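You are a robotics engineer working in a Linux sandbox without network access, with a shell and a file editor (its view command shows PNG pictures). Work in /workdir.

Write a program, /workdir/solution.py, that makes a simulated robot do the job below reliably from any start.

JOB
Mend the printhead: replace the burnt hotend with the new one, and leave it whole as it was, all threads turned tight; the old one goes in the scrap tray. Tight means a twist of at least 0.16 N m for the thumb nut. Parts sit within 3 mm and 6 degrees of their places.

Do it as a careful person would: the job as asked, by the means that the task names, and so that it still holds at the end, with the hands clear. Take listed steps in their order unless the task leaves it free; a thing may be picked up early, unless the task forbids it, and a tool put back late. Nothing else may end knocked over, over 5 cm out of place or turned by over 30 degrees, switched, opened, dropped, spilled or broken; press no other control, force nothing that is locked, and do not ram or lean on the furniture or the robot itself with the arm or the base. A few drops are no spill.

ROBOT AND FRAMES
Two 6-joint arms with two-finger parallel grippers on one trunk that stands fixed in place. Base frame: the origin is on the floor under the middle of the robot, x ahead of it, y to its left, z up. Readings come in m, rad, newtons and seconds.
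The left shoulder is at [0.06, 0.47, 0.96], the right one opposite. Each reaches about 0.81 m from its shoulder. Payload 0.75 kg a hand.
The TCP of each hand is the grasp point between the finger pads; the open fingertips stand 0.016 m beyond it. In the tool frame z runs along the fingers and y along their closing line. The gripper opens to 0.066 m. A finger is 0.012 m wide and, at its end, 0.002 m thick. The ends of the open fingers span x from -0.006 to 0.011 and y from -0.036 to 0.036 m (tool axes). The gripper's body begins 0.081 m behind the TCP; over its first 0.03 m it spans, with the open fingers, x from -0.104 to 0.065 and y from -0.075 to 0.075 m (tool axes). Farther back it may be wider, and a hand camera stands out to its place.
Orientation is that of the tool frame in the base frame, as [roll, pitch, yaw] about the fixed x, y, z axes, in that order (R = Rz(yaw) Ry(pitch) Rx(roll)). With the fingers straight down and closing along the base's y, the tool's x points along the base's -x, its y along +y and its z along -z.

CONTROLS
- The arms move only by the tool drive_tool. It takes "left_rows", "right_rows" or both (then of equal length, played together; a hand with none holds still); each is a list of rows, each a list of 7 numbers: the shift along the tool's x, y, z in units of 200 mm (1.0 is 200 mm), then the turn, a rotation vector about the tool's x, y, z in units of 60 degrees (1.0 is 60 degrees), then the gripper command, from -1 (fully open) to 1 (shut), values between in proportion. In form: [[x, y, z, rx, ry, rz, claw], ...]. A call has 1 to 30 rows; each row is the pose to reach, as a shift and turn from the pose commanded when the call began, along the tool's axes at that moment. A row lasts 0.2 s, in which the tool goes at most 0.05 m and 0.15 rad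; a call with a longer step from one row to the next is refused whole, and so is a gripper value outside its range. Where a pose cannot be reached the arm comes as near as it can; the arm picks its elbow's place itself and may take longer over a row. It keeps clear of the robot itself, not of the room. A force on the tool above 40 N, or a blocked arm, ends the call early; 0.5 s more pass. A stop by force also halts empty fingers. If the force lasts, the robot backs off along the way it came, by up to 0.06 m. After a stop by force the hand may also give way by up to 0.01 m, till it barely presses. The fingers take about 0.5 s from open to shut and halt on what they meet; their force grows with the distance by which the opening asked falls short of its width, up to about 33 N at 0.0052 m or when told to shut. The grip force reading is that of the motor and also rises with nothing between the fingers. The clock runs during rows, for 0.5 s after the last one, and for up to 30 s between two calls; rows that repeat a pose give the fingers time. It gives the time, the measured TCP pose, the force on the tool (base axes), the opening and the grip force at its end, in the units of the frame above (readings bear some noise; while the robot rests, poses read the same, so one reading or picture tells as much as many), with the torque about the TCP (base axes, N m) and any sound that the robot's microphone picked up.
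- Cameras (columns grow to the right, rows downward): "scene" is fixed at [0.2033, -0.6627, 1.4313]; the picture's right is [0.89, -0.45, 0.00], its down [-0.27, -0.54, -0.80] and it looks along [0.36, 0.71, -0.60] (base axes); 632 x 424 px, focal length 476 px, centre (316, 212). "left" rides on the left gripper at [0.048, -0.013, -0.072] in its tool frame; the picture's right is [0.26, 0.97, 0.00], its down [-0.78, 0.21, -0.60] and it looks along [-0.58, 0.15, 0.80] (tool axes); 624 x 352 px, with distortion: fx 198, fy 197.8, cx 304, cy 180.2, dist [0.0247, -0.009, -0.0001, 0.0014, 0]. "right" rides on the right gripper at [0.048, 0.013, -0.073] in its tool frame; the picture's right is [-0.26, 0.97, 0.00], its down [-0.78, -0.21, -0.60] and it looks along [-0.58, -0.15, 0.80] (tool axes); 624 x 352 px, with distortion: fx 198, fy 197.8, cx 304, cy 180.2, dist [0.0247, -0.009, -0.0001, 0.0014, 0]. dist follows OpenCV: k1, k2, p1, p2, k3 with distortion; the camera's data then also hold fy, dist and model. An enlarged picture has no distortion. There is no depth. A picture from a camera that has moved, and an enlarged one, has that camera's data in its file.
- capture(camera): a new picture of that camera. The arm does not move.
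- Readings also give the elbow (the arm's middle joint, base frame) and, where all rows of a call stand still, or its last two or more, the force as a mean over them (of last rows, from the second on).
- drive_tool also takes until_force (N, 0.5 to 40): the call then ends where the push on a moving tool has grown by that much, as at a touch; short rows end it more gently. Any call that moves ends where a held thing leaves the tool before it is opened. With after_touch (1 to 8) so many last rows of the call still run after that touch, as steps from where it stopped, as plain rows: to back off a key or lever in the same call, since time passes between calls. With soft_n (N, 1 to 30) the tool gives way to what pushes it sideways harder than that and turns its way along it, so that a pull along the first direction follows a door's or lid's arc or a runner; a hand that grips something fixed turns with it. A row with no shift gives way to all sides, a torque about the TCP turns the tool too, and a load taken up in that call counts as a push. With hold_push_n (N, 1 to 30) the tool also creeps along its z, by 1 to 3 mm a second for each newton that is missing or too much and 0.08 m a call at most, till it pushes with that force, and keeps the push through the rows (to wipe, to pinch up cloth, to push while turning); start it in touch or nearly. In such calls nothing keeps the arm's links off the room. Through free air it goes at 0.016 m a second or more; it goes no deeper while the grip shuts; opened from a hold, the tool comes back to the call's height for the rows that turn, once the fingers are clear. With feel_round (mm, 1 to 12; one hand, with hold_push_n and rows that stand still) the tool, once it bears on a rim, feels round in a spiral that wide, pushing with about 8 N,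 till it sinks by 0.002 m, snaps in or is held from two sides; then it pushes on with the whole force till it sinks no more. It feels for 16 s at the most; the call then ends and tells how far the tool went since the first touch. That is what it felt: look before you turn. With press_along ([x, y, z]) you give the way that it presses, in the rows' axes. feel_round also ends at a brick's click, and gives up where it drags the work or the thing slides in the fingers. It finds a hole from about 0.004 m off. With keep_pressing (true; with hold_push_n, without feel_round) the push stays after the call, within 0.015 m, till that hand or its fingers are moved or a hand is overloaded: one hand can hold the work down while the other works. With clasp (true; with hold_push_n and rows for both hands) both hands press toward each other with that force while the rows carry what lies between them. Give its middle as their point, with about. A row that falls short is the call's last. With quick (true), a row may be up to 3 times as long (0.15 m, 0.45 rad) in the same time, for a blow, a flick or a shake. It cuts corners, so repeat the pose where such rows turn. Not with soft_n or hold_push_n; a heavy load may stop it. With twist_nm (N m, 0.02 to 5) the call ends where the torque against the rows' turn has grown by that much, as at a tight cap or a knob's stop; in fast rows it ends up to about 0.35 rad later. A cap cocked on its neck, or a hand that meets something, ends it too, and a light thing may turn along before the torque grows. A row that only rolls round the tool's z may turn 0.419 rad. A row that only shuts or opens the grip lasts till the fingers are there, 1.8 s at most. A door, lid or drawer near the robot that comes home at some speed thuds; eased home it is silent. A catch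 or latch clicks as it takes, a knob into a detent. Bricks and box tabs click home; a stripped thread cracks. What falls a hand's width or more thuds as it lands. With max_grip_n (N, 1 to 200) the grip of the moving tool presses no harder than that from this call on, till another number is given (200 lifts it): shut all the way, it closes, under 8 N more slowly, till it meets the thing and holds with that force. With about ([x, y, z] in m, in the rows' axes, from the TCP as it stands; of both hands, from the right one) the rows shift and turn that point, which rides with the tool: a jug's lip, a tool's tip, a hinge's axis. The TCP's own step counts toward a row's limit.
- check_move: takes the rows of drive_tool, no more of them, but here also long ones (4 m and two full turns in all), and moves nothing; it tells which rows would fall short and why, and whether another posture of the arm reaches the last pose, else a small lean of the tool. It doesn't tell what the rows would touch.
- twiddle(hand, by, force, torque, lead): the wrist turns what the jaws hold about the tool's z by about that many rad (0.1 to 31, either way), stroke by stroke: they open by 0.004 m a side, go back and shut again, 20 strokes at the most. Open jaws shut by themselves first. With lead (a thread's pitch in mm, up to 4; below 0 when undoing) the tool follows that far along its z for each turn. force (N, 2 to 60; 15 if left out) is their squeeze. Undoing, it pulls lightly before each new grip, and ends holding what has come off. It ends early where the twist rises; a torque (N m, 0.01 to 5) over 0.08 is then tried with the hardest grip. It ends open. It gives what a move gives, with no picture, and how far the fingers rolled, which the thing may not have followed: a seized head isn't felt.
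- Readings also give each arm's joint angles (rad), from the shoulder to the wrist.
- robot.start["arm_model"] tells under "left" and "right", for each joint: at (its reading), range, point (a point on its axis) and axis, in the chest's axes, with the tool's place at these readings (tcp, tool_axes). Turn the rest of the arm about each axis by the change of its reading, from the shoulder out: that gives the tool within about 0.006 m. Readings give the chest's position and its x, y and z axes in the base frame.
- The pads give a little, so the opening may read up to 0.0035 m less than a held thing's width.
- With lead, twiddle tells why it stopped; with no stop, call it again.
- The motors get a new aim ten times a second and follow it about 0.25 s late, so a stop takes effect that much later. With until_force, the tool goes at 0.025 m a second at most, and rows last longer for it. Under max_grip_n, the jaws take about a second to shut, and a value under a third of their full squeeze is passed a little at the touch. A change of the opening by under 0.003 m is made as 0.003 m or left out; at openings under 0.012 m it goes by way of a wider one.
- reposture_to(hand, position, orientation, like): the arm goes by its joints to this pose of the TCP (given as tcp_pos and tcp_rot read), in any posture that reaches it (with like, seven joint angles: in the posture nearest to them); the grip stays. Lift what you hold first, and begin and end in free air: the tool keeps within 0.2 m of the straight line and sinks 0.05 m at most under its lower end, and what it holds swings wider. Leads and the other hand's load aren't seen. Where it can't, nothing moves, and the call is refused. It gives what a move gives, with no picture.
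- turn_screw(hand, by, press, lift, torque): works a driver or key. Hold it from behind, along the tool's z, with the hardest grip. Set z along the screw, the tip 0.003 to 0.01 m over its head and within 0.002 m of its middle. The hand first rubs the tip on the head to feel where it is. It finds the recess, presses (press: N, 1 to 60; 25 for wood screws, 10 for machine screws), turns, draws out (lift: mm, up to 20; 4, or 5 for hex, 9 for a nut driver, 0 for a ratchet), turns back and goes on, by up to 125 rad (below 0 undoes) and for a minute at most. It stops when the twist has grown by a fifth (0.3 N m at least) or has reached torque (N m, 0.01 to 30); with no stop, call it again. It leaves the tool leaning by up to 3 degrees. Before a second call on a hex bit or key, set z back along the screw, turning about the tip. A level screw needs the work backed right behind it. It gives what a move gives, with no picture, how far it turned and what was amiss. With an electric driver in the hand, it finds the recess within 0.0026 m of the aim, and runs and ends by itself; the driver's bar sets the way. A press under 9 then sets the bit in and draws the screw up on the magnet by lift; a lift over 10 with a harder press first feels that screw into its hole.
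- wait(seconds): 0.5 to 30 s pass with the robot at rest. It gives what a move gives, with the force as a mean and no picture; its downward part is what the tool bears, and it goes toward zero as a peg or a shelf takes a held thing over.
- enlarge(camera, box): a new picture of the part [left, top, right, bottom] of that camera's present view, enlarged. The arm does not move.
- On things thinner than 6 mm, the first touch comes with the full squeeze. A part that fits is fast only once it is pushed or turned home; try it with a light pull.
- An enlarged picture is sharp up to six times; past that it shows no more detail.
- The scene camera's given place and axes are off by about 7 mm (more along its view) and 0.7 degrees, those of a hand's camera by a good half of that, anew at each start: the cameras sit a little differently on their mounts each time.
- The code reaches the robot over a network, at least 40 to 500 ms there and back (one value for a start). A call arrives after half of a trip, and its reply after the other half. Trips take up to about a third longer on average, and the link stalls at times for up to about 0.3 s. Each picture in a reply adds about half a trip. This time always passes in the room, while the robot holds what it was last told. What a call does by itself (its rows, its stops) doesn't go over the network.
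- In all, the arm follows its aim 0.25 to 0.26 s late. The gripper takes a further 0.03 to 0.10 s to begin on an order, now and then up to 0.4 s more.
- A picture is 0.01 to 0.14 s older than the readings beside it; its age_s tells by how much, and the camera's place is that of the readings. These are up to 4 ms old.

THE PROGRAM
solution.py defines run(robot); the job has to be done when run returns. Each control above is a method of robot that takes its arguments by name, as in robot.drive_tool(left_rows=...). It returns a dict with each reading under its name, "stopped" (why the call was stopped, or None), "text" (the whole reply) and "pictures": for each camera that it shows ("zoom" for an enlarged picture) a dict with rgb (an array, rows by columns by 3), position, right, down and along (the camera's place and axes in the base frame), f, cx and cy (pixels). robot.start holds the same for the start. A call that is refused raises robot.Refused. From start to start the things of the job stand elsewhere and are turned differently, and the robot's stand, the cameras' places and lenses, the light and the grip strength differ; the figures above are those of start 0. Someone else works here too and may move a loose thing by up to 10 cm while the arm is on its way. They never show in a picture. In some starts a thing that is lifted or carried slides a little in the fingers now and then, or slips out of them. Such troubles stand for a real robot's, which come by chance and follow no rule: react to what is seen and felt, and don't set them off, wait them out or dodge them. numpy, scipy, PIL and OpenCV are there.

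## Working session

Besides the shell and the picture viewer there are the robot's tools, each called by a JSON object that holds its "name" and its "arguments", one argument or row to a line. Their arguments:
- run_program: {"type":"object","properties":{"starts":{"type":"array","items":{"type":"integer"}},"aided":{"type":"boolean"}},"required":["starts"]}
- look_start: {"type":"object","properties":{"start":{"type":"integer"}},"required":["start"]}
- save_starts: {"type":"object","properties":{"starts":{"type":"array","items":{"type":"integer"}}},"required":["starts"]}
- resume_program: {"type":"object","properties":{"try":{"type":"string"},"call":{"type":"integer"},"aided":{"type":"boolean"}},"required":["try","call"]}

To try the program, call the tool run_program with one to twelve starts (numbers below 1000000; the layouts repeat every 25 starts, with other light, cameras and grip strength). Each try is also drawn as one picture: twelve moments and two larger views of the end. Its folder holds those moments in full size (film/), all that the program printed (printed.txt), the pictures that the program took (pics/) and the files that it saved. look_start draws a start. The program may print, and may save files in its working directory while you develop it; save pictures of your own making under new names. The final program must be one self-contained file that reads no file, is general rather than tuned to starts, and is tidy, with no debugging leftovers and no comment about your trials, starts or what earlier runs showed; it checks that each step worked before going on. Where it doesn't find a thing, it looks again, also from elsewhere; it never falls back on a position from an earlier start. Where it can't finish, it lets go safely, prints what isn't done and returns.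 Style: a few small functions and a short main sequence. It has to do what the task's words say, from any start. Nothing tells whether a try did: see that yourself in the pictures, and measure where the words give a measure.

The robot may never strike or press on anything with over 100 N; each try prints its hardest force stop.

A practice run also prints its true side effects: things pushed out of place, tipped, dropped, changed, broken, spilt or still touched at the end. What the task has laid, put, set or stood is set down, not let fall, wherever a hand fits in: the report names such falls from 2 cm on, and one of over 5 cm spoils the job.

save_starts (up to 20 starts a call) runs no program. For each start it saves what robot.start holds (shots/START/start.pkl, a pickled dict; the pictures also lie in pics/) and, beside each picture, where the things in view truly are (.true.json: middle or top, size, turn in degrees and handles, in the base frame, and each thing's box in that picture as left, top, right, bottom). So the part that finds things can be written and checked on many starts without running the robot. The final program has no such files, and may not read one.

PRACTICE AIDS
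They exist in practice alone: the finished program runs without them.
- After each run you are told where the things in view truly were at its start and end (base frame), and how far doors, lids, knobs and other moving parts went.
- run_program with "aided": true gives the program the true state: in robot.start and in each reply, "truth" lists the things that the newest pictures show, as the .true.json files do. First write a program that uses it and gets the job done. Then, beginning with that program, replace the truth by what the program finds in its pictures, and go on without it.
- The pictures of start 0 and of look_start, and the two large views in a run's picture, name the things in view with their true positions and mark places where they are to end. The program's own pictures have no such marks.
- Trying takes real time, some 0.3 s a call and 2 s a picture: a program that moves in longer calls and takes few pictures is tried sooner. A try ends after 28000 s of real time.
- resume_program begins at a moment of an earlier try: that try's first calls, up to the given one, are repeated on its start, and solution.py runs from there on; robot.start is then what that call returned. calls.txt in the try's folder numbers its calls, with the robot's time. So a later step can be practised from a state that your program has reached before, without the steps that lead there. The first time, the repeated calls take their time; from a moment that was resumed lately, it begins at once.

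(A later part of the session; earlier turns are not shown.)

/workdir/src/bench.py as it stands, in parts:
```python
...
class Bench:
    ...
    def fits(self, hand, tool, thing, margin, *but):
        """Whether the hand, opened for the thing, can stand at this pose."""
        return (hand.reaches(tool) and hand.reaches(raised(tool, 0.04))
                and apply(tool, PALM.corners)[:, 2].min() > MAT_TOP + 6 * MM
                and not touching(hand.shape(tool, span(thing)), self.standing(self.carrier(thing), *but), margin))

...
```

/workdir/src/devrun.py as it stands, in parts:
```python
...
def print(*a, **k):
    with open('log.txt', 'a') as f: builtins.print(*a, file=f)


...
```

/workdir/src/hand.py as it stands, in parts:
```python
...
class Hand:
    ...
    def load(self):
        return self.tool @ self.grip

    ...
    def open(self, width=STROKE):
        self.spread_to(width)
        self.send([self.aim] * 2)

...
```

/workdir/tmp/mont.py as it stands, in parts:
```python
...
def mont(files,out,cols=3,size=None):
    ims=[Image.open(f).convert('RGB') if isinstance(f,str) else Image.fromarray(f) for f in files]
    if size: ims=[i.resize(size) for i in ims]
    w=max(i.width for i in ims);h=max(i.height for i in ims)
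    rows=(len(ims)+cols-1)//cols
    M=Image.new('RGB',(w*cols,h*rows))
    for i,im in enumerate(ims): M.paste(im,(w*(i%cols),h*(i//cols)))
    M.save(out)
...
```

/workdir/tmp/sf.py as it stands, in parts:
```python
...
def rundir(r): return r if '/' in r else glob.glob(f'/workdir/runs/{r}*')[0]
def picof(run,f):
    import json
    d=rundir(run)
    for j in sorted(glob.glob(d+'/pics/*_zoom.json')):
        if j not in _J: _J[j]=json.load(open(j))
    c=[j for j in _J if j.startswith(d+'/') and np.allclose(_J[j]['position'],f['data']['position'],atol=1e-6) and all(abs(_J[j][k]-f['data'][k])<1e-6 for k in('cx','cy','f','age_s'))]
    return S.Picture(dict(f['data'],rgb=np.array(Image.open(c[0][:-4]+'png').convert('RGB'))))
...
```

```bash
cd /workdir; sed -n '/=== 11/,$p' runs/021_start13/log.txt | cut -c1-150 | grep -v "^> sight\|  load\|match.* 0\.[89]" | head -70; head -62 runs/021_start13/moves.txt | tr -s ' '
```

```text
=== 11 put_on clamp plate
> pick_up call 323 t=584.4 left clamp plate
> seat call 337 t=606.7 left clamp plate
  # 338 drive_tool stopped in row 6 (left hand): the held thing left the tool; the commanded pose is now the measured one ['stopped in row 6 (left han
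Trying again: stopped in row 6 (left hand): the held thing left the tool; the commanded pose is now the measured one.
> recover call 338 t=609.6 left
> recover call 339 t=611.6 right
  inspect 342 clamp plate 0.46 None
  survey 344 clamp plate [array([575., 377., 747.]), array([584., 472., 747.])]
  recognise 345 clamp plate [575. 377. 747.] False
  recognise 346 clamp plate [584. 472. 747.] False
  survey 348 clamp plate [array([574., 376., 747.]), array([584., 473., 747.])]
  recognise 349 clamp plate [574. 376. 747.] False
  recognise 350 clamp plate [584. 473. 747.] False
  survey 352 clamp plate [array([583., 370., 747.])]
  recognise 353 clamp plate [583. 370. 747.] False
  survey 355 clamp plate [array([572., 375., 747.]), array([581., 473., 747.])]
  recognise 356 clamp plate [572. 375. 747.] False
  recognise 357 clamp plate [581. 473. 747.] False
  survey 359 clamp plate [array([585., 468., 747.]), array([576., 379., 747.])]
  recognise 360 clamp plate [576. 379. 747.] False
  recognise 361 clamp plate [585. 468. 747.] False
  survey 363 clamp plate [array([573., 376., 747.])]
  recognise 364 clamp plate [573. 376. 747.] False
  survey 366 clamp plate [array([573., 377., 747.])]
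  recognise 367 clamp plate [573. 377. 747.] False
  survey 369 clamp plate [array([579., 386., 747.]), array([584., 474., 747.])]
  recognise 370 clamp plate [579. 386. 747.] False
  recognise 371 clamp plate [584. 474. 747.] False
  survey 373 clamp plate [array([572., 389., 747.]), array([579., 473., 747.])]
  recognise 374 clamp plate [572. 389. 747.] False
  recognise 375 clamp plate [579. 473. 747.] False
  survey 377 clamp plate [array([582., 473., 747.])]
  recognise 378 clamp plate [582. 473. 747.] False
  survey 380 clamp plate [array([584., 470., 747.]), array([574., 374., 747.])]
  recognise 381 clamp plate [574. 374. 747.] False
  recognise 382 clamp plate [584. 470. 747.] False
  survey 384 clamp plate [array([584., 470., 747.]), array([574., 374., 747.])]
  recognise 385 clamp plate [574. 374. 747.] False
  recognise 386 clamp plate [584. 470. 747.] False
  survey 388 clamp plate []
  survey 390 clamp plate [array([579., 471., 747.])]
  recognise 391 clamp plate [579. 471. 747.] False
  survey 393 clamp plate []
Trying again: the clamp plate is nowhere to be seen.
> recover call 393 t=690.9 left
> recover call 393 t=690.9 right
  inspect 396 clamp plate 0.48 None
  survey 398 clamp plate [array([575., 376., 747.]), array([584., 472., 747.])]
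  recognise 399 clamp plate [575. 376. 747.] False
  recognise 400 clamp plate [584. 472. 747.] False
  survey 402 clamp plate [array([574., 376., 747.]), array([584., 473., 747.])]
  recognise 403 clamp plate [574. 376. 747.] False
  recognise 404 clamp plate [584. 473. 747.] False
  survey 406 clamp plate [array([587., 367., 747.])]
  recognise 407 clamp plate [587. 367. 747.] False
  survey 409 clamp plate [array([572., 375., 747.]), array([581., 473., 747.])]
  recognise 410 clamp plate [572. 375. 747.] False
  recognise 411 clamp plate [581. 473. 747.] False
  survey 413 clamp plate [array([585., 468., 747.]), array([576., 379., 747.])]
  recognise 414 clamp plate [576. 379. 747.] False
  recognise 415 clamp plate [585. 468. 747.] False
  survey 417 clamp plate [array([573., 376., 747.])]
  recognise 418 clamp plate [573. 376. 747.] False
  survey 420 clamp plate [array([573., 377., 747.])]
  recognise 421 clamp plate [573. 377. 747.] False
  survey 423 clamp plate [array([579., 387., 747.]), array([584., 474., 747.])]
  recognise 424 clamp plate [579. 387. 747.] False
  recognise 425 clamp plate [584. 474. 747.] False
  survey 427 clamp plate [array([572., 389., 747.]), array([579., 473., 747.])]
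216 l 12 1 go [ 447 723 -522 -283 -960 408] short [ 8 -11 16 -10 -13 15] mm [ 2.9 4.2 -3.5] sag [-1 -9 0 4 -1 0] play [ 1 22 7 4 4 2]
218 l 2 1 go [ 5 14 20 1 -49 3] short [ -2 -3 3 22 -1 -23] mm [ 0.7 0.4 -0.3] sag [ 4 -16 9 -2 -9 9] play [ 2 21 6 3 6 2]
220 l 1 1 go [ -3 1 -4 30 0 -31] short [-2 -3 2 9 0 -7] mm [-0.2 -0.3 -1.3] sag [ 3 -17 10 4 -9 3] play [ 2 20 7 6 6 2]
221 l 1 1 go [-2 -3 2 9 0 0] short [-1 -3 -9 4 5 -8] mm [-2.1 0.5 -5.2] sag [ 2 -18 11 8 -9 0] play [ 2 19 6 6 6 4]
222 l 1 1 go [ -1 -4 -5 0 0 -16] short [-1 -4 -4 1 6 1] mm [-1.3 -0.3 -3.8] sag [ 2 -19 7 10 -9 0] play [ 3 20 4 6 6 4]
223 l 1 1 go [ -1 -2 -10 0 12 0] short [ 0 -3 -1 9 0 -9] mm [-0.1 0.9 -2.1] sag [ 1 -21 6 10 -9 1] play [ 3 21 5 6 6 4]
224 l 1 1 go [ -1 18 -8 6 -13 0] short [-1 -3 12 -9 -7 6] mm [ 0.4 -1.7 1.7] sag [ 1 -22 5 10 -9 1] play [ 3 22 6 6 6 4]
225 l 1 1 go [ 0 -1 6 -9 0 0] short [ 1 0 -8 -3 4 1] mm [-1. 1.1 -2.8] sag [ 1 -23 10 6 -12 3] play [ 3 21 4 4 8 6]
226 l 1 1 go [ 0 -1 -5 0 0 0] short [ 0 0 -1 0 4 1] mm [-0. -0.5 0.1] sag [ 1 -23 7 5 -12 3] play [ 3 21 4 5 8 6]
227 l 1 1 go [-1 -1 2 0 0 9] short [ 1 0 3 11 5 -10] mm [1.9 0. 1.8] sag [ 1 -23 7 5 -12 3] play [ 3 21 4 5 8 6]
228 l 1 1 go [ 2 -2 7 0 0 -10] short [ 0 -2 1 8 4 -2] mm [ 0.5 -0.2 -0.5] sag [ 2 -23 8 5 -12 -1] play [ 3 21 5 5 8 3]
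230 l 2 0 go [ 0 -21 7 8 13 -9] short [-1 -3 0 3 -2 1] mm [-0.7 0.5 -2.5] sag [ 1 -24 8 5 -12 -2] play [ 2 22 5 5 8 3]
232 l 18 1 go [ -197 20 -47 1100 883 -2180] short [-2 0 2 4 6 -1] mm [ 0.8 -1. -0.3] sag [ 1 -24 8 5 -12 -2] play [ 2 22 5 5 8 3]
234 l 3 0 go [ -4 30 -16 11 0 -14] short [ 0 0 10 4 3 -5] mm [ 3.1 -0.5 2.5] sag [ 0 -24 9 7 -9 -2] play [ 3 22 6 5 9 3]
236 l 2 0 go [ 0 -52 15 -6 25 28] short [ 0 2 -2 6 3 -1] mm [ 0.8 1. -0.1] sag [ 0 -24 9 7 -9 -2] play [ 3 22 6 5 9 3]
238 l 20 1 go [ 255 37 -275 -808 167 2517] short [ -1 -11 22 7 -9 4] mm [ 1.5 -0.4 0.2] sag [ 0 -24 9 7 -9 -2] play [ 3 22 6 5 9 3]
240 l 2 1 go [ -1 8 41 2 -51 10] short [ 4 4 -17 -3 13 -2] mm [ 0.5 1.8 -2.9] sag [ -1 -29 18 11 -14 0] play [ 3 25 7 4 10 4]
242 l 1 1 go [ 3 -3 2 0 0 0] short [ 0 6 14 2 -9 -4] mm [ 2.2 -1.2 7.6] sag [ 1 -27 12 10 -7 0] play [ 1 26 4 4 8 3]
243 l 1 1 go [ 1 5 15 0 -9 0] short [ 1 -4 4 -2 -9 1] mm [-1.2 1.4 -1.6] sag [ 1 -25 17 10 -7 0] play [ 1 24 8 4 8 3]
244 l 1 1 go [ 1 -4 3 0 -9 0] short [-1 10 -8 1 3 -1] mm [-0.2 -0.9 3.7] sag [ 1 -27 19 10 -10 0] play [ 2 23 9 4 10 3]
245 l 1 1 go [-1 8 -4 0 0 0] short [ 2 2 4 -2 -3 4] mm [1.2 0.4 2.3] sag [ 1 -22 15 10 -9 0] play [ 1 20 7 4 9 3]
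246 l 2 1 go [ 3 16 8 -4 -21 -2] short [ 2 -4 3 0 -2 1] mm [ 0.2 1. -1.9] sag [ 2 -22 17 10 -9 0] play [ 1 21 6 4 9 3]
247 l 1 1 go [ 1 -4 1 0 0 0] short [-1 2 -2 -1 -3 -3] mm [-1.3 -0.2 0.5] sag [ 2 -23 18 10 -10 0] play [ 2 19 6 4 9 3]
248 l 1 1 go [-2 4 -6 0 0 0] short [ 0 0 17 -2 -12 0] mm [ 0.9 -1.6 5.1] sag [ 2 -23 17 10 -10 0] play [ 1 19 6 4 9 3]
249 l 1 1 go [ -1 -4 25 0 -16 0] short [ 0 -5 -9 -2 6 2] mm [-1.6 1. -5.7] sag [ 2 -23 23 10 -10 0] play [ 2 19 4 4 9 3]
250 l 1 1 go [ 0 -9 0 0 0 0] short [-1 -8 1 1 -1 -1] mm [-1.4 0.8 -4.5] sag [ 2 -25 20 10 -7 0] play [ 1 20 4 4 7 3]
252 l 2 0 go [ 0 -11 -11 0 22 0] short [ 0 -6 20 1 -18 -2] mm [-0.1 -0.1 2.4] sag [ 1 -28 20 10 -7 0] play [ 2 23 4 4 7 3]
254 l 13 1 go [-355 -678 1034 6 -358 1218] short [ -4 13 -14 -8 11 -4] mm [-2. -2.7 2.3] sag [ 1 -28 20 10 -7 0] play [ 2 23 4 4 7 3]
257 l 7 1 go [ -2 109 38 -6 -136 -4] short [ 1 12 -11 -4 -4 4] mm [-3. 0.8 2.8] sag [ -1 -20 12 6 -1 -3] play [ 2 21 4 2 6 2]
260 l 1 1 go [ 1 20 -17 0 0 0] short [ 0 2 -7 -1 2 -2] mm [-1.8 0.3 -0.7] sag [ -1 -13 7 5 -3 -1] play [ 2 22 4 3 7 2]
261 l 1 1 go [-1 1 -5 0 0 0] short [-1 0 0 -1 -4 1] mm [-1.1 -0.4 -0. ] sag [ -1 -13 5 5 -3 -1] play [ 2 23 6 3 7 2]
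262 l 1 1 go [ 2 2 -3 -8 0 0] short [ 1 1 -4 -3 3 -1] mm [-0.7 0. -0.7] sag [ -1 -13 5 5 -3 -1] play [ 2 23 6 3 7 2]
263 l 1 1 go [-1 -1 -1 0 0 0] short [-1 2 0 0 -1 -4] mm [-0.2 -0.4 0.7] sag [ -1 -12 3 3 -3 -1] play [ 2 23 7 4 7 2]
264 l 1 1 go [-1 2 -1 0 0 0] short [ 1 3 -3 -4 4 3] mm [ 0.2 -0.5 0.7] sag [ -1 -12 3 3 -3 -1] play [ 3 23 7 4 7 2]
265 l 4 0 go [ 2 15 -1 -7 -10 3] short [-2 7 1 3 -1 -9] mm [ 1.1 -0.9 3.6] sag [ -1 -11 2 3 -3 -1] play [ 2 24 8 4 7 2]
268 l 1 0 go [ 0 -15 -4 0 19 0] short [-1 1 0 0 2 -1] mm [ 0.4 -0.8 0.6] sag [ -1 -11 2 3 -3 -1] play [ 2 24 8 4 7 2]
271 l 1 1 go [ -2 16 -12 3 13 -6] short [ 0 -2 3 -3 -1 0] mm [ 0.4 -0.6 -0.2] sag [ -1 -11 2 3 -3 -1] play [ 2 24 8 4 7 2]
274 l 1 1 go [-1 2 -1 0 0 0] short [-1 0 4 0 2 -1] mm [ 1.6 -1. 0.9] sag [ -1 -11 3 2 -4 -1] play [ 2 23 7 3 7 2]
275 l 1 1 go [-1 3 -2 0 9 0] short [ 1 0 -2 2 5 -4] mm [ 0.3 0.8 -0.8] sag [ -1 -11 5 2 -4 -1] play [ 3 23 6 3 7 2]
276 l 1 1 go [ 2 -2 1 0 0 0] short [ 2 3 -5 0 2 -3] mm [-0.6 1.1 0.1] sag [ -1 -12 4 2 -2 -1] play [ 2 23 7 3 8 2]
277 l 1 1 go [ 2 2 -3 0 0 0] short [-1 1 -2 1 4 -5] mm [ 0.1 -0.4 -0. ] sag [ 0 -10 2 2 -2 -1] play [ 3 22 5 3 8 2]
278 l 1 1 go [ -1 4 -7 0 10 -11] short [ 0 -3 0 2 -5 -2] mm [-1.2 0.8 -1.3] sag [ -1 -10 1 2 -2 -1] play [ 2 22 6 3 8 2]
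279 l 3 0 go [ 0 9 3 3 -20 -2] short [ 0 2 -2 1 4 1] mm [ 0.6 -0. 0.3] sag [ -1 -11 1 2 -4 -2] play [ 2 22 6 3 7 2]
282 l 2 0 go [ 0 20 -2 4 -14 1] short [0 3 0 1 2 1] mm [ 1. -0.4 1.7] sag [ -1 -11 1 2 -4 -2] play [ 2 22 6 3 7 2]
284 l 3 1 go [ 6 -97 -18 -17 113 15] short [ 2 2 -4 -1 5 0] mm [0.3 0.5 0.1] sag [ -1 -11 1 2 -4 -2] play [ 2 22 6 3 7 2]
287 l 5 1 go [-353 90 -18 -4 -68 -347] short [ 1 2 -6 -9 -2 7] mm [-2.2 -1. -0.3] sag [ 0 -10 -1 2 0 -2] play [ 3 21 5 3 6 3]
289 l 2 1 go [ 2 33 -1 -10 -36 9] short [-2 -1 6 -1 -1 -2] mm [ 2. -1.4 0.9] sag [ 1 -8 -3 -2 -1 3] play [ 3 22 7 6 6 2]
291 l 1 1 go [-2 0 4 0 0 0] short [-3 -1 0 1 1 -2] mm [-0.2 -1.3 -0.7] sag [ 0 -9 -1 -2 -2 2] play [ 2 21 5 6 6 2]
292 l 2 1 go [ -1 29 2 -4 -30 1] short [ 1 5 -4 -2 3 -4] mm [0.3 0.1 1.5] sag [-1 -9 -1 -2 -2 2] play [ 3 21 5 6 6 2]
293 l 1 1 go [ 0 4 -1 0 0 0] short [ 1 -1 0 -1 -2 1] mm [-0.5 0.2 -0.4] sag [-1 -7 -2 -3 0 0] play [ 3 23 4 6 5 2]
295 l 2 0 go [ 0 -20 -2 0 22 0] short [ 0 0 -2 -2 -2 1] mm [-1.1 -0.2 -0.6] sag [-1 -7 -2 -3 0 0] play [ 3 22 4 6 5 2]
297 l 6 1 go [ 270 -206 42 -9 164 270] short [-2 1 -5 1 0 0] mm [-1.6 -0. -0.7] sag [-1 -7 -2 -3 0 0] play [ 3 22 4 6 5 2]
300 l 7 1 go [ 0 117 41 -1 -156 5] short [ 1 -4 8 1 -1 2] mm [2.3 0.1 0.3] sag [-2 -6 -4 -3 0 0] play [ 3 22 5 6 5 2]
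303 l 1 1 go [3 3 3 0 0 0] short [ 1 0 -1 1 0 -1] mm [-0. 0.9 -0.1] sag [-2 -8 -1 -2 -1 1] play [ 3 22 8 6 5 3]
304 l 1 1 go [ 2 0 -1 0 0 0] short [ 1 0 1 3 -1 -3] mm [0.7 1. 0.2] sag [-1 -8 -1 -2 -1 1] play [ 3 22 7 6 5 3]
305 l 1 1 go [3 0 1 0 0 0] short [ 0 0 1 4 -6 -6] mm [-0.5 0.7 0.4] sag [-1 -8 -1 -2 -1 1] play [ 3 22 7 6 5 3]
306 l 1 1 go [-3 3 -3 10 0 -9] short [ 1 -1 4 -1 -2 1] mm [1.2 0.1 0.6] sag [-1 -8 0 -2 -1 1] play [ 3 22 7 6 5 3]
307 l 1 1 go [1 0 3 0 0 0] short [-1 1 0 3 -3 -2] mm [-0.5 0. 0.3] sag [ 0 -9 1 -3 -1 1] play [ 3 22 6 5 5 2]
308 l 4 0 go [ -1 10 9 2 -27 -1] short [ 1 0 3 -3 -2 3] mm [ 0.9 -0.1 0.8] sag [-1 -9 2 -3 -1 1] play [ 2 22 6 5 5 2]
311 l 1 0 go [ 3 11 -1 -5 -7 2] short [-1 5 4 2 -7 -2] mm [ 1.2 -0.3 3.4] sag [-1 -9 2 -3 -1 1] play [ 2 22 6 5 5 2]
314 l 3 1 go [ 2 -115 -32 -2 159 0] short [ 0 -62 -4 1 24 -18] mm [ -5.3 1.9 -29.1] sag [-1 -9 2 -3 -1 1] play [ 2 22 6 5 5 2]
317 l 5 0 go [ 0 -110 -64 0 174 0] short [ -1 -33 -13 2 21 -14] mm [ -3.3 1. -18.5] sag [ -1 -18 0 -2 8 -5] play [ 2 20 5 5 4 2]
```

```bash
cd /workdir; sed -n '63,72p' runs/021_start13/moves.txt | tr -s ' '; cd tmp; python3 - <<'EOF'
from m1 import *
d=rundir('021_start13')
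L=pickle.load(open(d+'/log.pkl','rb'))
for n,name,k,r in L:
    if n in(311,312,313,314,334,335,336,338): print(n,name,{a:b for a,b in k.items() if 'rows' not in a},[r.get('left_'+x) for x in('tcp_pos','wrist_force','opening','grip_force')],r['text'].split('\n')[-1][:200] if 'truth' not in r['text'].split('\n')[-1] else '')
    if n==338: print(np.array(k['left_rows'])[:9,:3]*200)
print([t for t in L[-1][3]['truth'] if 'clamp' in t['name']], [t for l in L if l[0]==345 for t in l[3]['truth'] if 'clamp' in t['name']])
fs=sorted(glob.glob(d+'/pics/*_zoom.png'));print(len(fs),fs[:2])
F=fits(d);ims=[picof(d,[f for f in F if f['call']==c][0]).rgb for c in(337,342)]
i=[k for k,f in enumerate(fs) if np.array_equal(np.array(Image.open(f).convert('RGB')),ims[1])][0]
mont([ims[0],ims[1],fs[i+1],fs[i+2]],'a.png',2)
EOF
```

```text
319 l 16 1 go [ 58 -147 -187 2 266 -1915] short [ -2 -23 -26 0 23 -13] mm [ -2.2 -0.3 -18. ] sag [ -1 -18 0 -2 8 -5] play [ 2 20 5 5 4 2]
322 l 4 1 go [ -82 181 80 1 -287 -12] short [ 0 -24 -2 5 8 -4] mm [ -1.7 1.7 -12. ] sag [ -2 -27 -9 -2 17 -13] play [ 2 22 6 5 5 3]
324 l 15 1 go [-134 297 -343 6 25 1722] short [ 3 -21 13 -2 -7 2] mm [-1. 1.2 -7.8] sag [ -2 -36 -11 0 22 -14] play [ 2 20 6 6 5 5]
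326 l 1 1 go [ 4 13 10 -4 -37 4] short [ 2 -6 2 5 -4 -1] mm [-1.3 1.9 -2.9] sag [ 0 -45 -3 -1 19 -13] play [ 2 19 5 6 3 5]
328 l 1 1 go [ 5 -5 -1 0 0 0] short [ 2 -8 4 1 4 0] mm [ 0.5 1. -3.5] sag [ 0 -47 -2 1 18 -14] play [ 2 17 6 4 4 4]
329 l 1 1 go [ 2 -10 7 0 0 0] short [ 2 -10 5 0 0 -1] mm [-0.2 0.9 -3.9] sag [ 1 -51 -1 1 18 -14] play [ 3 19 4 4 4 4]
330 l 1 1 go [ 2 -10 5 0 0 0] short [ 0 -4 -5 2 1 -1] mm [-2.4 0.5 -3.5] sag [ 2 -54 1 1 18 -14] play [ 3 22 6 4 4 4]
331 l 1 1 go [ 0 -4 -4 0 0 0] short [-3 3 -5 4 3 -5] mm [-0.9 -0.6 -0.1] sag [ 2 -56 -1 1 18 -14] play [ 3 23 4 4 4 4]
332 l 2 1 go [ -4 24 -11 7 -9 -6] short [-1 -3 5 2 -1 0] mm [ 0.7 -0.1 -0.5] sag [ 0 -55 -3 1 18 -14] play [ 2 23 6 4 4 4]
333 l 1 1 go [ 0 -3 4 0 0 0] short [ 0 2 -7 -1 2 1] mm [-1.9 0.2 -1.1] sag [ 0 -56 -1 1 17 -13] play [ 3 22 5 5 4 4]
311 drive_tool {} [[0.5004, 0.3435, 0.7985], [-0.8, -1.2, 4.2], 0.0513, 33.1] chest axes: [[1.0, 0.0, 0.0001], [0.0, 1.0, 0.0], [-0.0001, 0.0, 1.0]]
312 drive_tool {'hold_push_n': 26} [[0.5043, 0.3429, 0.7964], [-14.7, 4.5, 29.3], 0.0514, 32.5] heard: snap
313 drive_tool {} [[0.5026, 0.3435, 0.7822], [-4.3, 1.9, 3.3], 0.066, 0.1] chest axes: [[1.0, 0.0, 0.0], [0.0, 1.0, 0.0], [0.0, 0.0, 1.0]]
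314 drive_tool {} [[0.4947, 0.3446, 0.8131], [0.2, -0.5, -3.5], 0.066, 0.1] chest axes: [[1.0, 0.0, 0.0], [0.0, 1.0, 0.0], [0.0, 0.0, 1.0]]
334 drive_tool {} [[0.5998, 0.4026, 0.7598], [-9.4, 1.6, -0.8], 0.066, 0.1] chest axes: [[1.0, 0.0, 0.0], [0.0, 1.0, 0.0], [0.0, 0.0, 1.0]]
335 drive_tool {'max_grip_n': 20} [[0.6006, 0.4032, 0.76], [-0.3, 0.1, -0.6], 0.0534, 17.5] chest axes: [[1.0, 0.0, 0.0], [0.0, 1.0, 0.0], [0.0, 0.0, 1.0]]
336 drive_tool {} [[0.6004, 0.4039, 0.7682], [4.6, 0.3, -1.3], 0.0534, 18.1] chest axes: [[1.0, 0.0, 0.0], [0.0, 1.0, 0.0], [0.0, 0.0, 1.0]]
338 drive_tool {} [[0.5265, 0.3256, 0.8487], [-1.9, 0.9, -0.3], 0.0084, 0.1] stopped in row 6 (left hand): the held thing left the tool; the commanded pose is now the measured one
[[ -0.1   -3.85 -10.64]
 [  0.2   -3.58 -21.09]
 [ 21.75  18.4  -35.51]
 [ 40.99  40.77 -59.99]
 [ 60.46  59.58 -65.25]
 [ 79.36  81.89 -91.68]
 [ 98.76 100.64 -91.2 ]
 [ 98.76 100.64 -91.2 ]
 [ 98.76 100.64 -91.2 ]]
[{'name': 'clamp plate', 'centre': [0.568, 0.364, 0.755], 'size': [0.054, 0.054, 0.008], 'yaw': -85.0, 'tilt': 24, 'foot_top_z': [0.74, 0.769]}] [{'name': 'clamp plate', 'centre': [0.568, 0.364, 0.755], 'size': [0.054, 0.054, 0.008], 'yaw': -85.0, 'tilt': 24, 'foot_top_z': [0.74, 0.769]}]
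223 ['/workdir/runs/021_start13/pics/258_zoom.png', '/workdir/runs/021_start13/pics/260_zoom.png']
```

View /workdir/tmp/a.png

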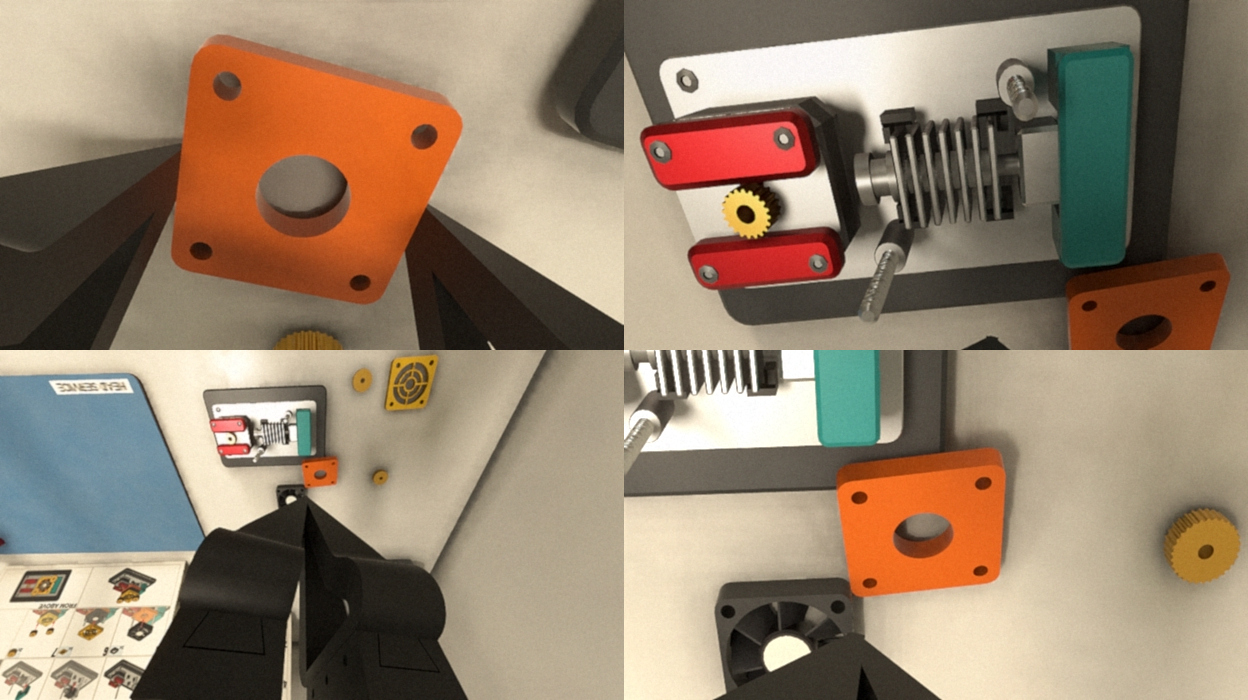

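```bash
cd /workdir; wc -l src/*.py; cat src/hand.py
```

```text
  203 src/bench.py
    2 src/cfg.py
   70 src/dev.py
  175 src/devrun.py
   93 src/est.py
  291 src/hand.py
  374 src/job.py
  104 src/parts.py
  305 src/vis.py
   24 src/x1.py
   32 src/x10.py
   35 src/x11.py
   23 src/x2.py
   27 src/x3.py
   16 src/x4.py
   25 src/x5.py
   37 src/x6.py
   34 src/x7.py
   41 src/x8.py
   33 src/x9.py
 1944 total


# ---------------------------------------------------------------- moving a hand

class Trouble(Exception):
    """A step did not work."""


class Stopped(Trouble):
    """The controller ended a move early."""


def pointing(azimuth, tilt=0.0):
    """Tool axes with the fingers down, leaning by tilt towards the azimuth in which the camera looks."""
    return rot((0, 0, azimuth)) @ rot((0, -tilt, 0)) @ np.diag([-1.0, 1, -1])


def raised(T, dz):
    return pose(T[:3, 3] + (0, 0, dz), T[:3, :3])


class Hand:
    """One arm with its gripper and camera. Poses are true ones, as far as the belief knows them."""

    PLAY = np.array([3.5, 22, 10, 4, 6, 5]) * 1e-3      # a moving joint trails its aim by this much, rad
    SAG = np.array([0, -15, 4, 0, -3, 0]) * 1e-3
    WANDER = 2.5e-3                                     # joint error that changes with posture, rad
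    LEAST = np.array([-9, -9, 0.33, -9, 0.08, -9])      # keeps elbow and wrist from going straight
    SLACK = np.array([10, 2, 15, 60, 14, 20]) * 1e-2    # a plan keeps this far from the joints' ends
    STROKE = 0.066

    def __init__(self, robot, side, belief):
        self.robot, self.side, self.belief = robot, side, belief
        self.chain = Chain(robot.start['arm_model'][side], np.array(robot.start['chest position']))
        self.offset, self.wander, self.mount = [(side, k) for k in ('offset', 'wander', 'mount')]
        camera = robot.start['pictures'][side]
        self.lens = Picture(camera)
        self.q, self.claw, self.held, self.held_at = self.chain.q0, -1.0, None, None
        belief.set(self.offset, np.zeros(6), np.diag(np.array([10, 20, 20, 40, 40, 50]) * 1e-3) ** 2)
        belief.set(self.wander, np.zeros(6), np.eye(6) * self.WANDER ** 2)
        self.read(robot.start)
        self.given_mount = inv(self.chain.forward(self.q)[0]) @ self.lens.given
        belief.set(self.mount, self.given_mount, spread(4, 0.4))
        self.sag, self.play, self.aim = self.SAG.copy(), self.PLAY.copy(), self.q.copy()

    def read(self, reply):
        self.reply = reply
        self.opening = reply[self.side + '_opening']
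        self.note(pose(reply[self.side + '_tcp_pos'],
                       Rotation.from_euler('xyz', reply[self.side + '_tcp_rot']).as_matrix()),
                  np.array(reply[self.side + '_joint angles'])[self.chain.index])

    def note(self, reading, near):
        q = self.chain.inverse(reading, near)
        q = near if q is None else q
        travel = np.abs(q - self.q)
        keep = np.exp(-travel / 0.1)
        self.belief.value[self.wander] = self.belief[self.wander] * keep
        self.belief.fade(self.wander, keep, np.diag(self.WANDER ** 2 * (1 - keep ** 2) + 6e-4 ** 2))
        self.belief.loosen(self.offset, np.diag(travel * [1, 1, 1, 1, 1, 0.02]) * 3e-3 ** 2)
        self.q = q

    @property
    def error(self):
        return self.belief[self.offset] + self.belief[self.wander]

    @property
    def tool(self):
        return self.chain.forward(self.q + self.error)[0]

    @property
    def camera(self):
        return self.tool @ self.belief[self.mount]

    @property
    def grip(self):
        """Pose of the held thing in the tool's frame."""
        return self.belief[self.mount] @ self.held_at

    @property
    def load(self):
        return self.tool @ self.grip

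    def joints_for(self, T, slack=0.0):
        """Motor angles, elbow up and within their ranges, that put the tool at T; else None."""
        wrist = apply(T, (0, 0, -0.2)) - self.chain.point[1]
        if norm(wrist) > 0.605:
            return None
        q = np.array([np.arctan2(wrist[1], wrist[0]) * self.chain.axis[0, 2], 0.6, 1.1, 0, 1.2, 0])
        q[5] = rotvec(self.chain.forward(q)[0][:3, :3].T @ T[:3, :3])[2] * self.roll_sense
        q = self.chain.inverse(T, q)
        if q is None:
            return None
        if np.sin(q[4]) < 0:
            q = q * [1, 1, 1, 1, -1, 1] + [0, 0, 0, np.pi, 0, np.pi]
        q = (q - self.error + np.pi) % (2 * np.pi) - np.pi
        low, high = self.chain.limits.T
        return q if np.all((q > np.maximum(low, self.LEAST) + slack) & (q < high - 0.005 - slack)) else None

    def reaches(self, T):
        return self.joints_for(T, self.SLACK) is not None

    @property
    def roll_sense(self):
        return np.sign(self.chain.axis[5] @ self.chain.tool[:3, 2])

    def send(self, aims, **options):
        """Drive through a list of joint aims, in steps that the controller allows."""
        path, last = [], self.chain.forward(self.aim)[0]
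        for a, b in zip([self.aim, *aims], aims):
            T = self.chain.forward(b)[0]
            d = gap(last, T)
            n = int(max(norm(d[:3]) / 0.045, norm(d[3:]) / 0.14)) + 1
            path += [a + (b - a) * k / n for k in range(1, n + 1)]
            last = T
        while path:
            origin, rows = inv(self.chain.forward(self.aim)[0]), []
            for q in path[:30]:
                D = origin @ self.chain.forward(q)[0]
                if rows and (np.abs(q - self.aim).max() > 2.6):
                    break
                rows.append([*map(float, D[:3, 3] / 0.2), *map(float, rotvec(D[:3, :3]) / (60 * DEG)), self.claw])
            self.aim, path = path[len(rows) - 1], path[len(rows):]
            self.drive(rows, **options)

    def drive(self, rows, **options):
        self.read(self.robot.drive_tool(**{self.side + '_rows': rows}, **options))
        stopped = self.reply['stopped'] or ('out of reach' in self.reply['text'] and 'out of reach')
        if stopped:
            self.aim = self.q + self.sag
            raise Stopped(stopped)

    def roll(self, to, step=0.41, **options):
        """Set the fingers, then turn the last joint alone to this angle."""
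        turn, arm = (to - self.aim[5]) * self.roll_sense, self.aim[:5]
        self.aim = np.r_[arm, to]
        try:
            self.drive([[0, 0, 0, 0, 0, float(a / (60 * DEG)), self.claw]
                        for a in np.linspace(0, turn, int(abs(turn) / step) + 2)], **options)
        finally:
            self.aim = np.r_[arm, self.aim[5]]

    def follow(self, joints, free=True):
        """Run through motor angles, taking up each joint's play on the way and easing it at the end."""
        at, ways, way = self.q.copy(), [], np.zeros(6)
        for q in joints:
            go = np.abs(q - at) > 3e-4
            way, at = np.where(go, np.sign(q - at), way), np.where(go, q, at)
            ways.append(way)
        aims = [q + self.sag + w * self.play for q, w in zip([self.q, *joints], [ways[0], *ways])]
        start = self.q
        self.send(aims + [aims[-1]] * 2 + [joints[-1] + self.sag])
        if free:
            short = np.clip(joints[-1] - self.q, -0.015, 0.015) * np.abs(way)
            far = np.abs(joints[-1] - start) > 0.05
            self.sag += short * np.where(far, 0.6, 0.4)
            self.play = np.clip(self.play + short * way * np.where(far, 0.1, 0.3), 0.4 * self.PLAY, 1.6 * self.PLAY)

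    def move(self, *targets, pace=0.03, free=True, dodge=lambda T: T):
        """Take the tool along straight lines through the targets, pace metres a row; dodge may bend the way."""
        joints, q0, T0 = [], self.q, self.tool
        for T in targets:
            q1 = self.joints_for(T)
            if q1 is None:
                raise Trouble(f'the {self.side} hand cannot reach {np.round(T[:3, 3], 3)}')
            d = gap(T0, T)
            n = int(max(norm(d[:3]) / pace, norm(d[3:]) / 0.13, abs(q1[5] - q0[5]) / 0.13)) + 1
            for t in np.arange(1, n + 1) / n:
                q = q0 + (q1 - q0) * t + self.error
                on_line = pose(T0[:3, 3] + d[:3] * t, self.chain.forward(q)[0][:3, :3])
                line = self.chain.inverse(dodge(on_line) if norm(d[:2]) > 5 * MM or norm(d[3:]) > 0.1 else on_line, q)
                joints.append((q if line is None else line) - self.error)
            q0, T0 = q1, T
        self.follow(joints, free)

    def trim(self, T, point=(0, 0, TIP), within=0.4 * MM, tries=4, free=True):
        """Correct small misses of T at a point of the tool; the jerky wrist joints rest if they can."""
        for _ in range(tries):
            q = self.joints_for(T)
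            if q is None:
                return
            step = q - self.q
            step[3:] *= np.abs(step[3:]) > 0.008
            miss = apply(T, point) - apply(self.tool, point)
            if norm(miss * [1, 1, 0.5]) < within and not step[3:].any():
                return
            F, J = self.chain.forward(self.q + self.error)
            J = (lever(F[:3, :3] @ point) @ J)[:3]
            step[:3] = np.linalg.solve(J[:, :3], miss - J[:, 3:] @ step[3:])
            self.follow([self.q + step], free)

    def spread_to(self, width):
        """The fingers go to this opening with the next move."""
        self.claw, self.held = float(1 - 2 * min(width, self.STROKE) / self.STROKE), None

    def open(self, width=STROKE):
        self.spread_to(width)
        self.send([self.aim] * 2)

    def shut(self, force):
        self.claw = 1.0
        self.send([self.aim] * 2, max_grip_n=force)

    def hold(self, thing, grasp):
        """Note that the thing is now between the fingers; grasp is the tool's pose in its frame."""
        self.held, self.held_at = thing, inv(grasp @ self.belief[self.mount])

    def grips(self, thing):
        return (thing.width - 5) * MM < self.opening < self.STROKE - 4 * MM

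    def shape(self, T, opening=None):
        """The hand's solids with the tool at T."""
        return [(PALM, T)] + [(model, T @ A) for model, A in self.fingers(opening)]

    def rise(self, dz, pace=0.015):
        self.move(raised(self.tool, dz), pace=pace, free=False)

    def vantage(self, point, distance, turn=0.0):
        """A tool pose from which the camera has a free view of the point."""
        way = np.subtract(point, self.chain.point[0])
        for tilt in np.arange(0, 60, 10) * DEG:
            R = pointing(np.arctan2(way[1], way[0]) + turn, tilt)
            T = pose(point - R @ (self.given_mount[:3, 3] + np.array([-0.2, 0, 0.98]) * distance), R)
            if self.reaches(T):
                return T
        return None

    # ------------------------------------------------------------ its camera

    def photo(self, points=None, margin=12):
        """A picture enlarged round these points of the room, or the whole view."""
        size = self.lens.size
        low, high = np.zeros(2), size
        if points is not None:
            px = np.clip(self.lens.project(apply(inv(self.camera), points)), 0, size)
            low, high = px.min(0) - margin, px.max(0) + margin
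        span = size * np.clip(((high - low) / size).max(), 0.22, 1)
        corner = np.clip((low + high - span) / 2, 0, size - span)
        box = [int(v) for v in np.r_[corner, corner + span]]
        picture = Picture(self.robot.enlarge(camera=self.side, box=box)['pictures']['zoom'])
        self.note(picture.given @ inv(self.given_mount), self.q)
        return picture

    def fingers(self, opening=None):
        return [(model, pose((0, side * (opening or self.opening) / 2, 0))) for side, model in FINGERS.items()]

    def on_plane(self, picture, px, z):
        """Where the rays through these pixels meet the height z."""
        C = self.camera
        rays = picture.ray(px) @ C[:3, :3].T
        return C[:3, 3] + rays * (z - C[2, 3]) / np.minimum(rays[..., 2:], -0.05)

    def in_front(self, load=True):
        """The fingers, and what they hold, as things that hide others from the camera."""
        parts = self.fingers() + ([(self.held.model, self.grip)] if self.held and load else [])
        return [(model, inv(self.belief[self.mount]) @ A, 0.8 * MM) for model, A in parts]

    def effects(self, T, key=None):
        """How the belief's entries shift pose T in the camera's frame; without key, T rides on the tool."""
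        F, J = self.chain.forward(self.q + self.error)
        C = self.camera
        to_camera = both(C[:3, :3].T)
        effects = {self.mount: -to_camera @ lever(T[:3, 3] - C[:3, 3]) @ both(F[:3, :3])}
        if key is not None:
            arm = -to_camera @ lever(T[:3, 3] - F[:3, 3]) @ J
            effects.update({key: to_camera, self.offset: arm, self.wander: arm})
        return effects

    def calibrate(self):
        """Find where the camera sits on the hand, from the outline of the fingertips."""
        picture = self.photo(apply(self.tool, [(8, 40, 16), (8, -40, 16), (-10, 0, -10)] * np.array(MM)), 22)
        effects, prior = self.effects(self.tool), inv(self.belief[self.mount])
        T, cov, match = picture.locate(self.fingers(), prior, self.belief.link(effects)[1], sure=0.97)
        if match > 0.8:
            self.belief.learn(effects, gap(prior, T), cov)
        return match > 0.8

    def check_load(self):
        """Measure how the held thing sits in the fingers."""
        if not self.grips(self.held):
            raise Trouble(f'the {self.held.name} has slipped out')
        model = self.held.model
        picture = self.photo(apply(self.load, model.corners), 18)
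        R = both(self.belief[self.mount][:3, :3].T)
        for shift, turn in [((1.5, 0.4, 1), (0.7, 2, 0.7)), ((5, 1, 4), (2, 10, 2)), ((5, 3, 4), (10, 12, 12))]:
            cov = R @ spread(np.array(shift), np.array(turn)) @ R.T
            T, _, match = picture.locate([(model, pose())], self.held_at, cov, self.in_front(load=False))
            if match > 0.75:
                self.held_at = T
                return True
        return False
```

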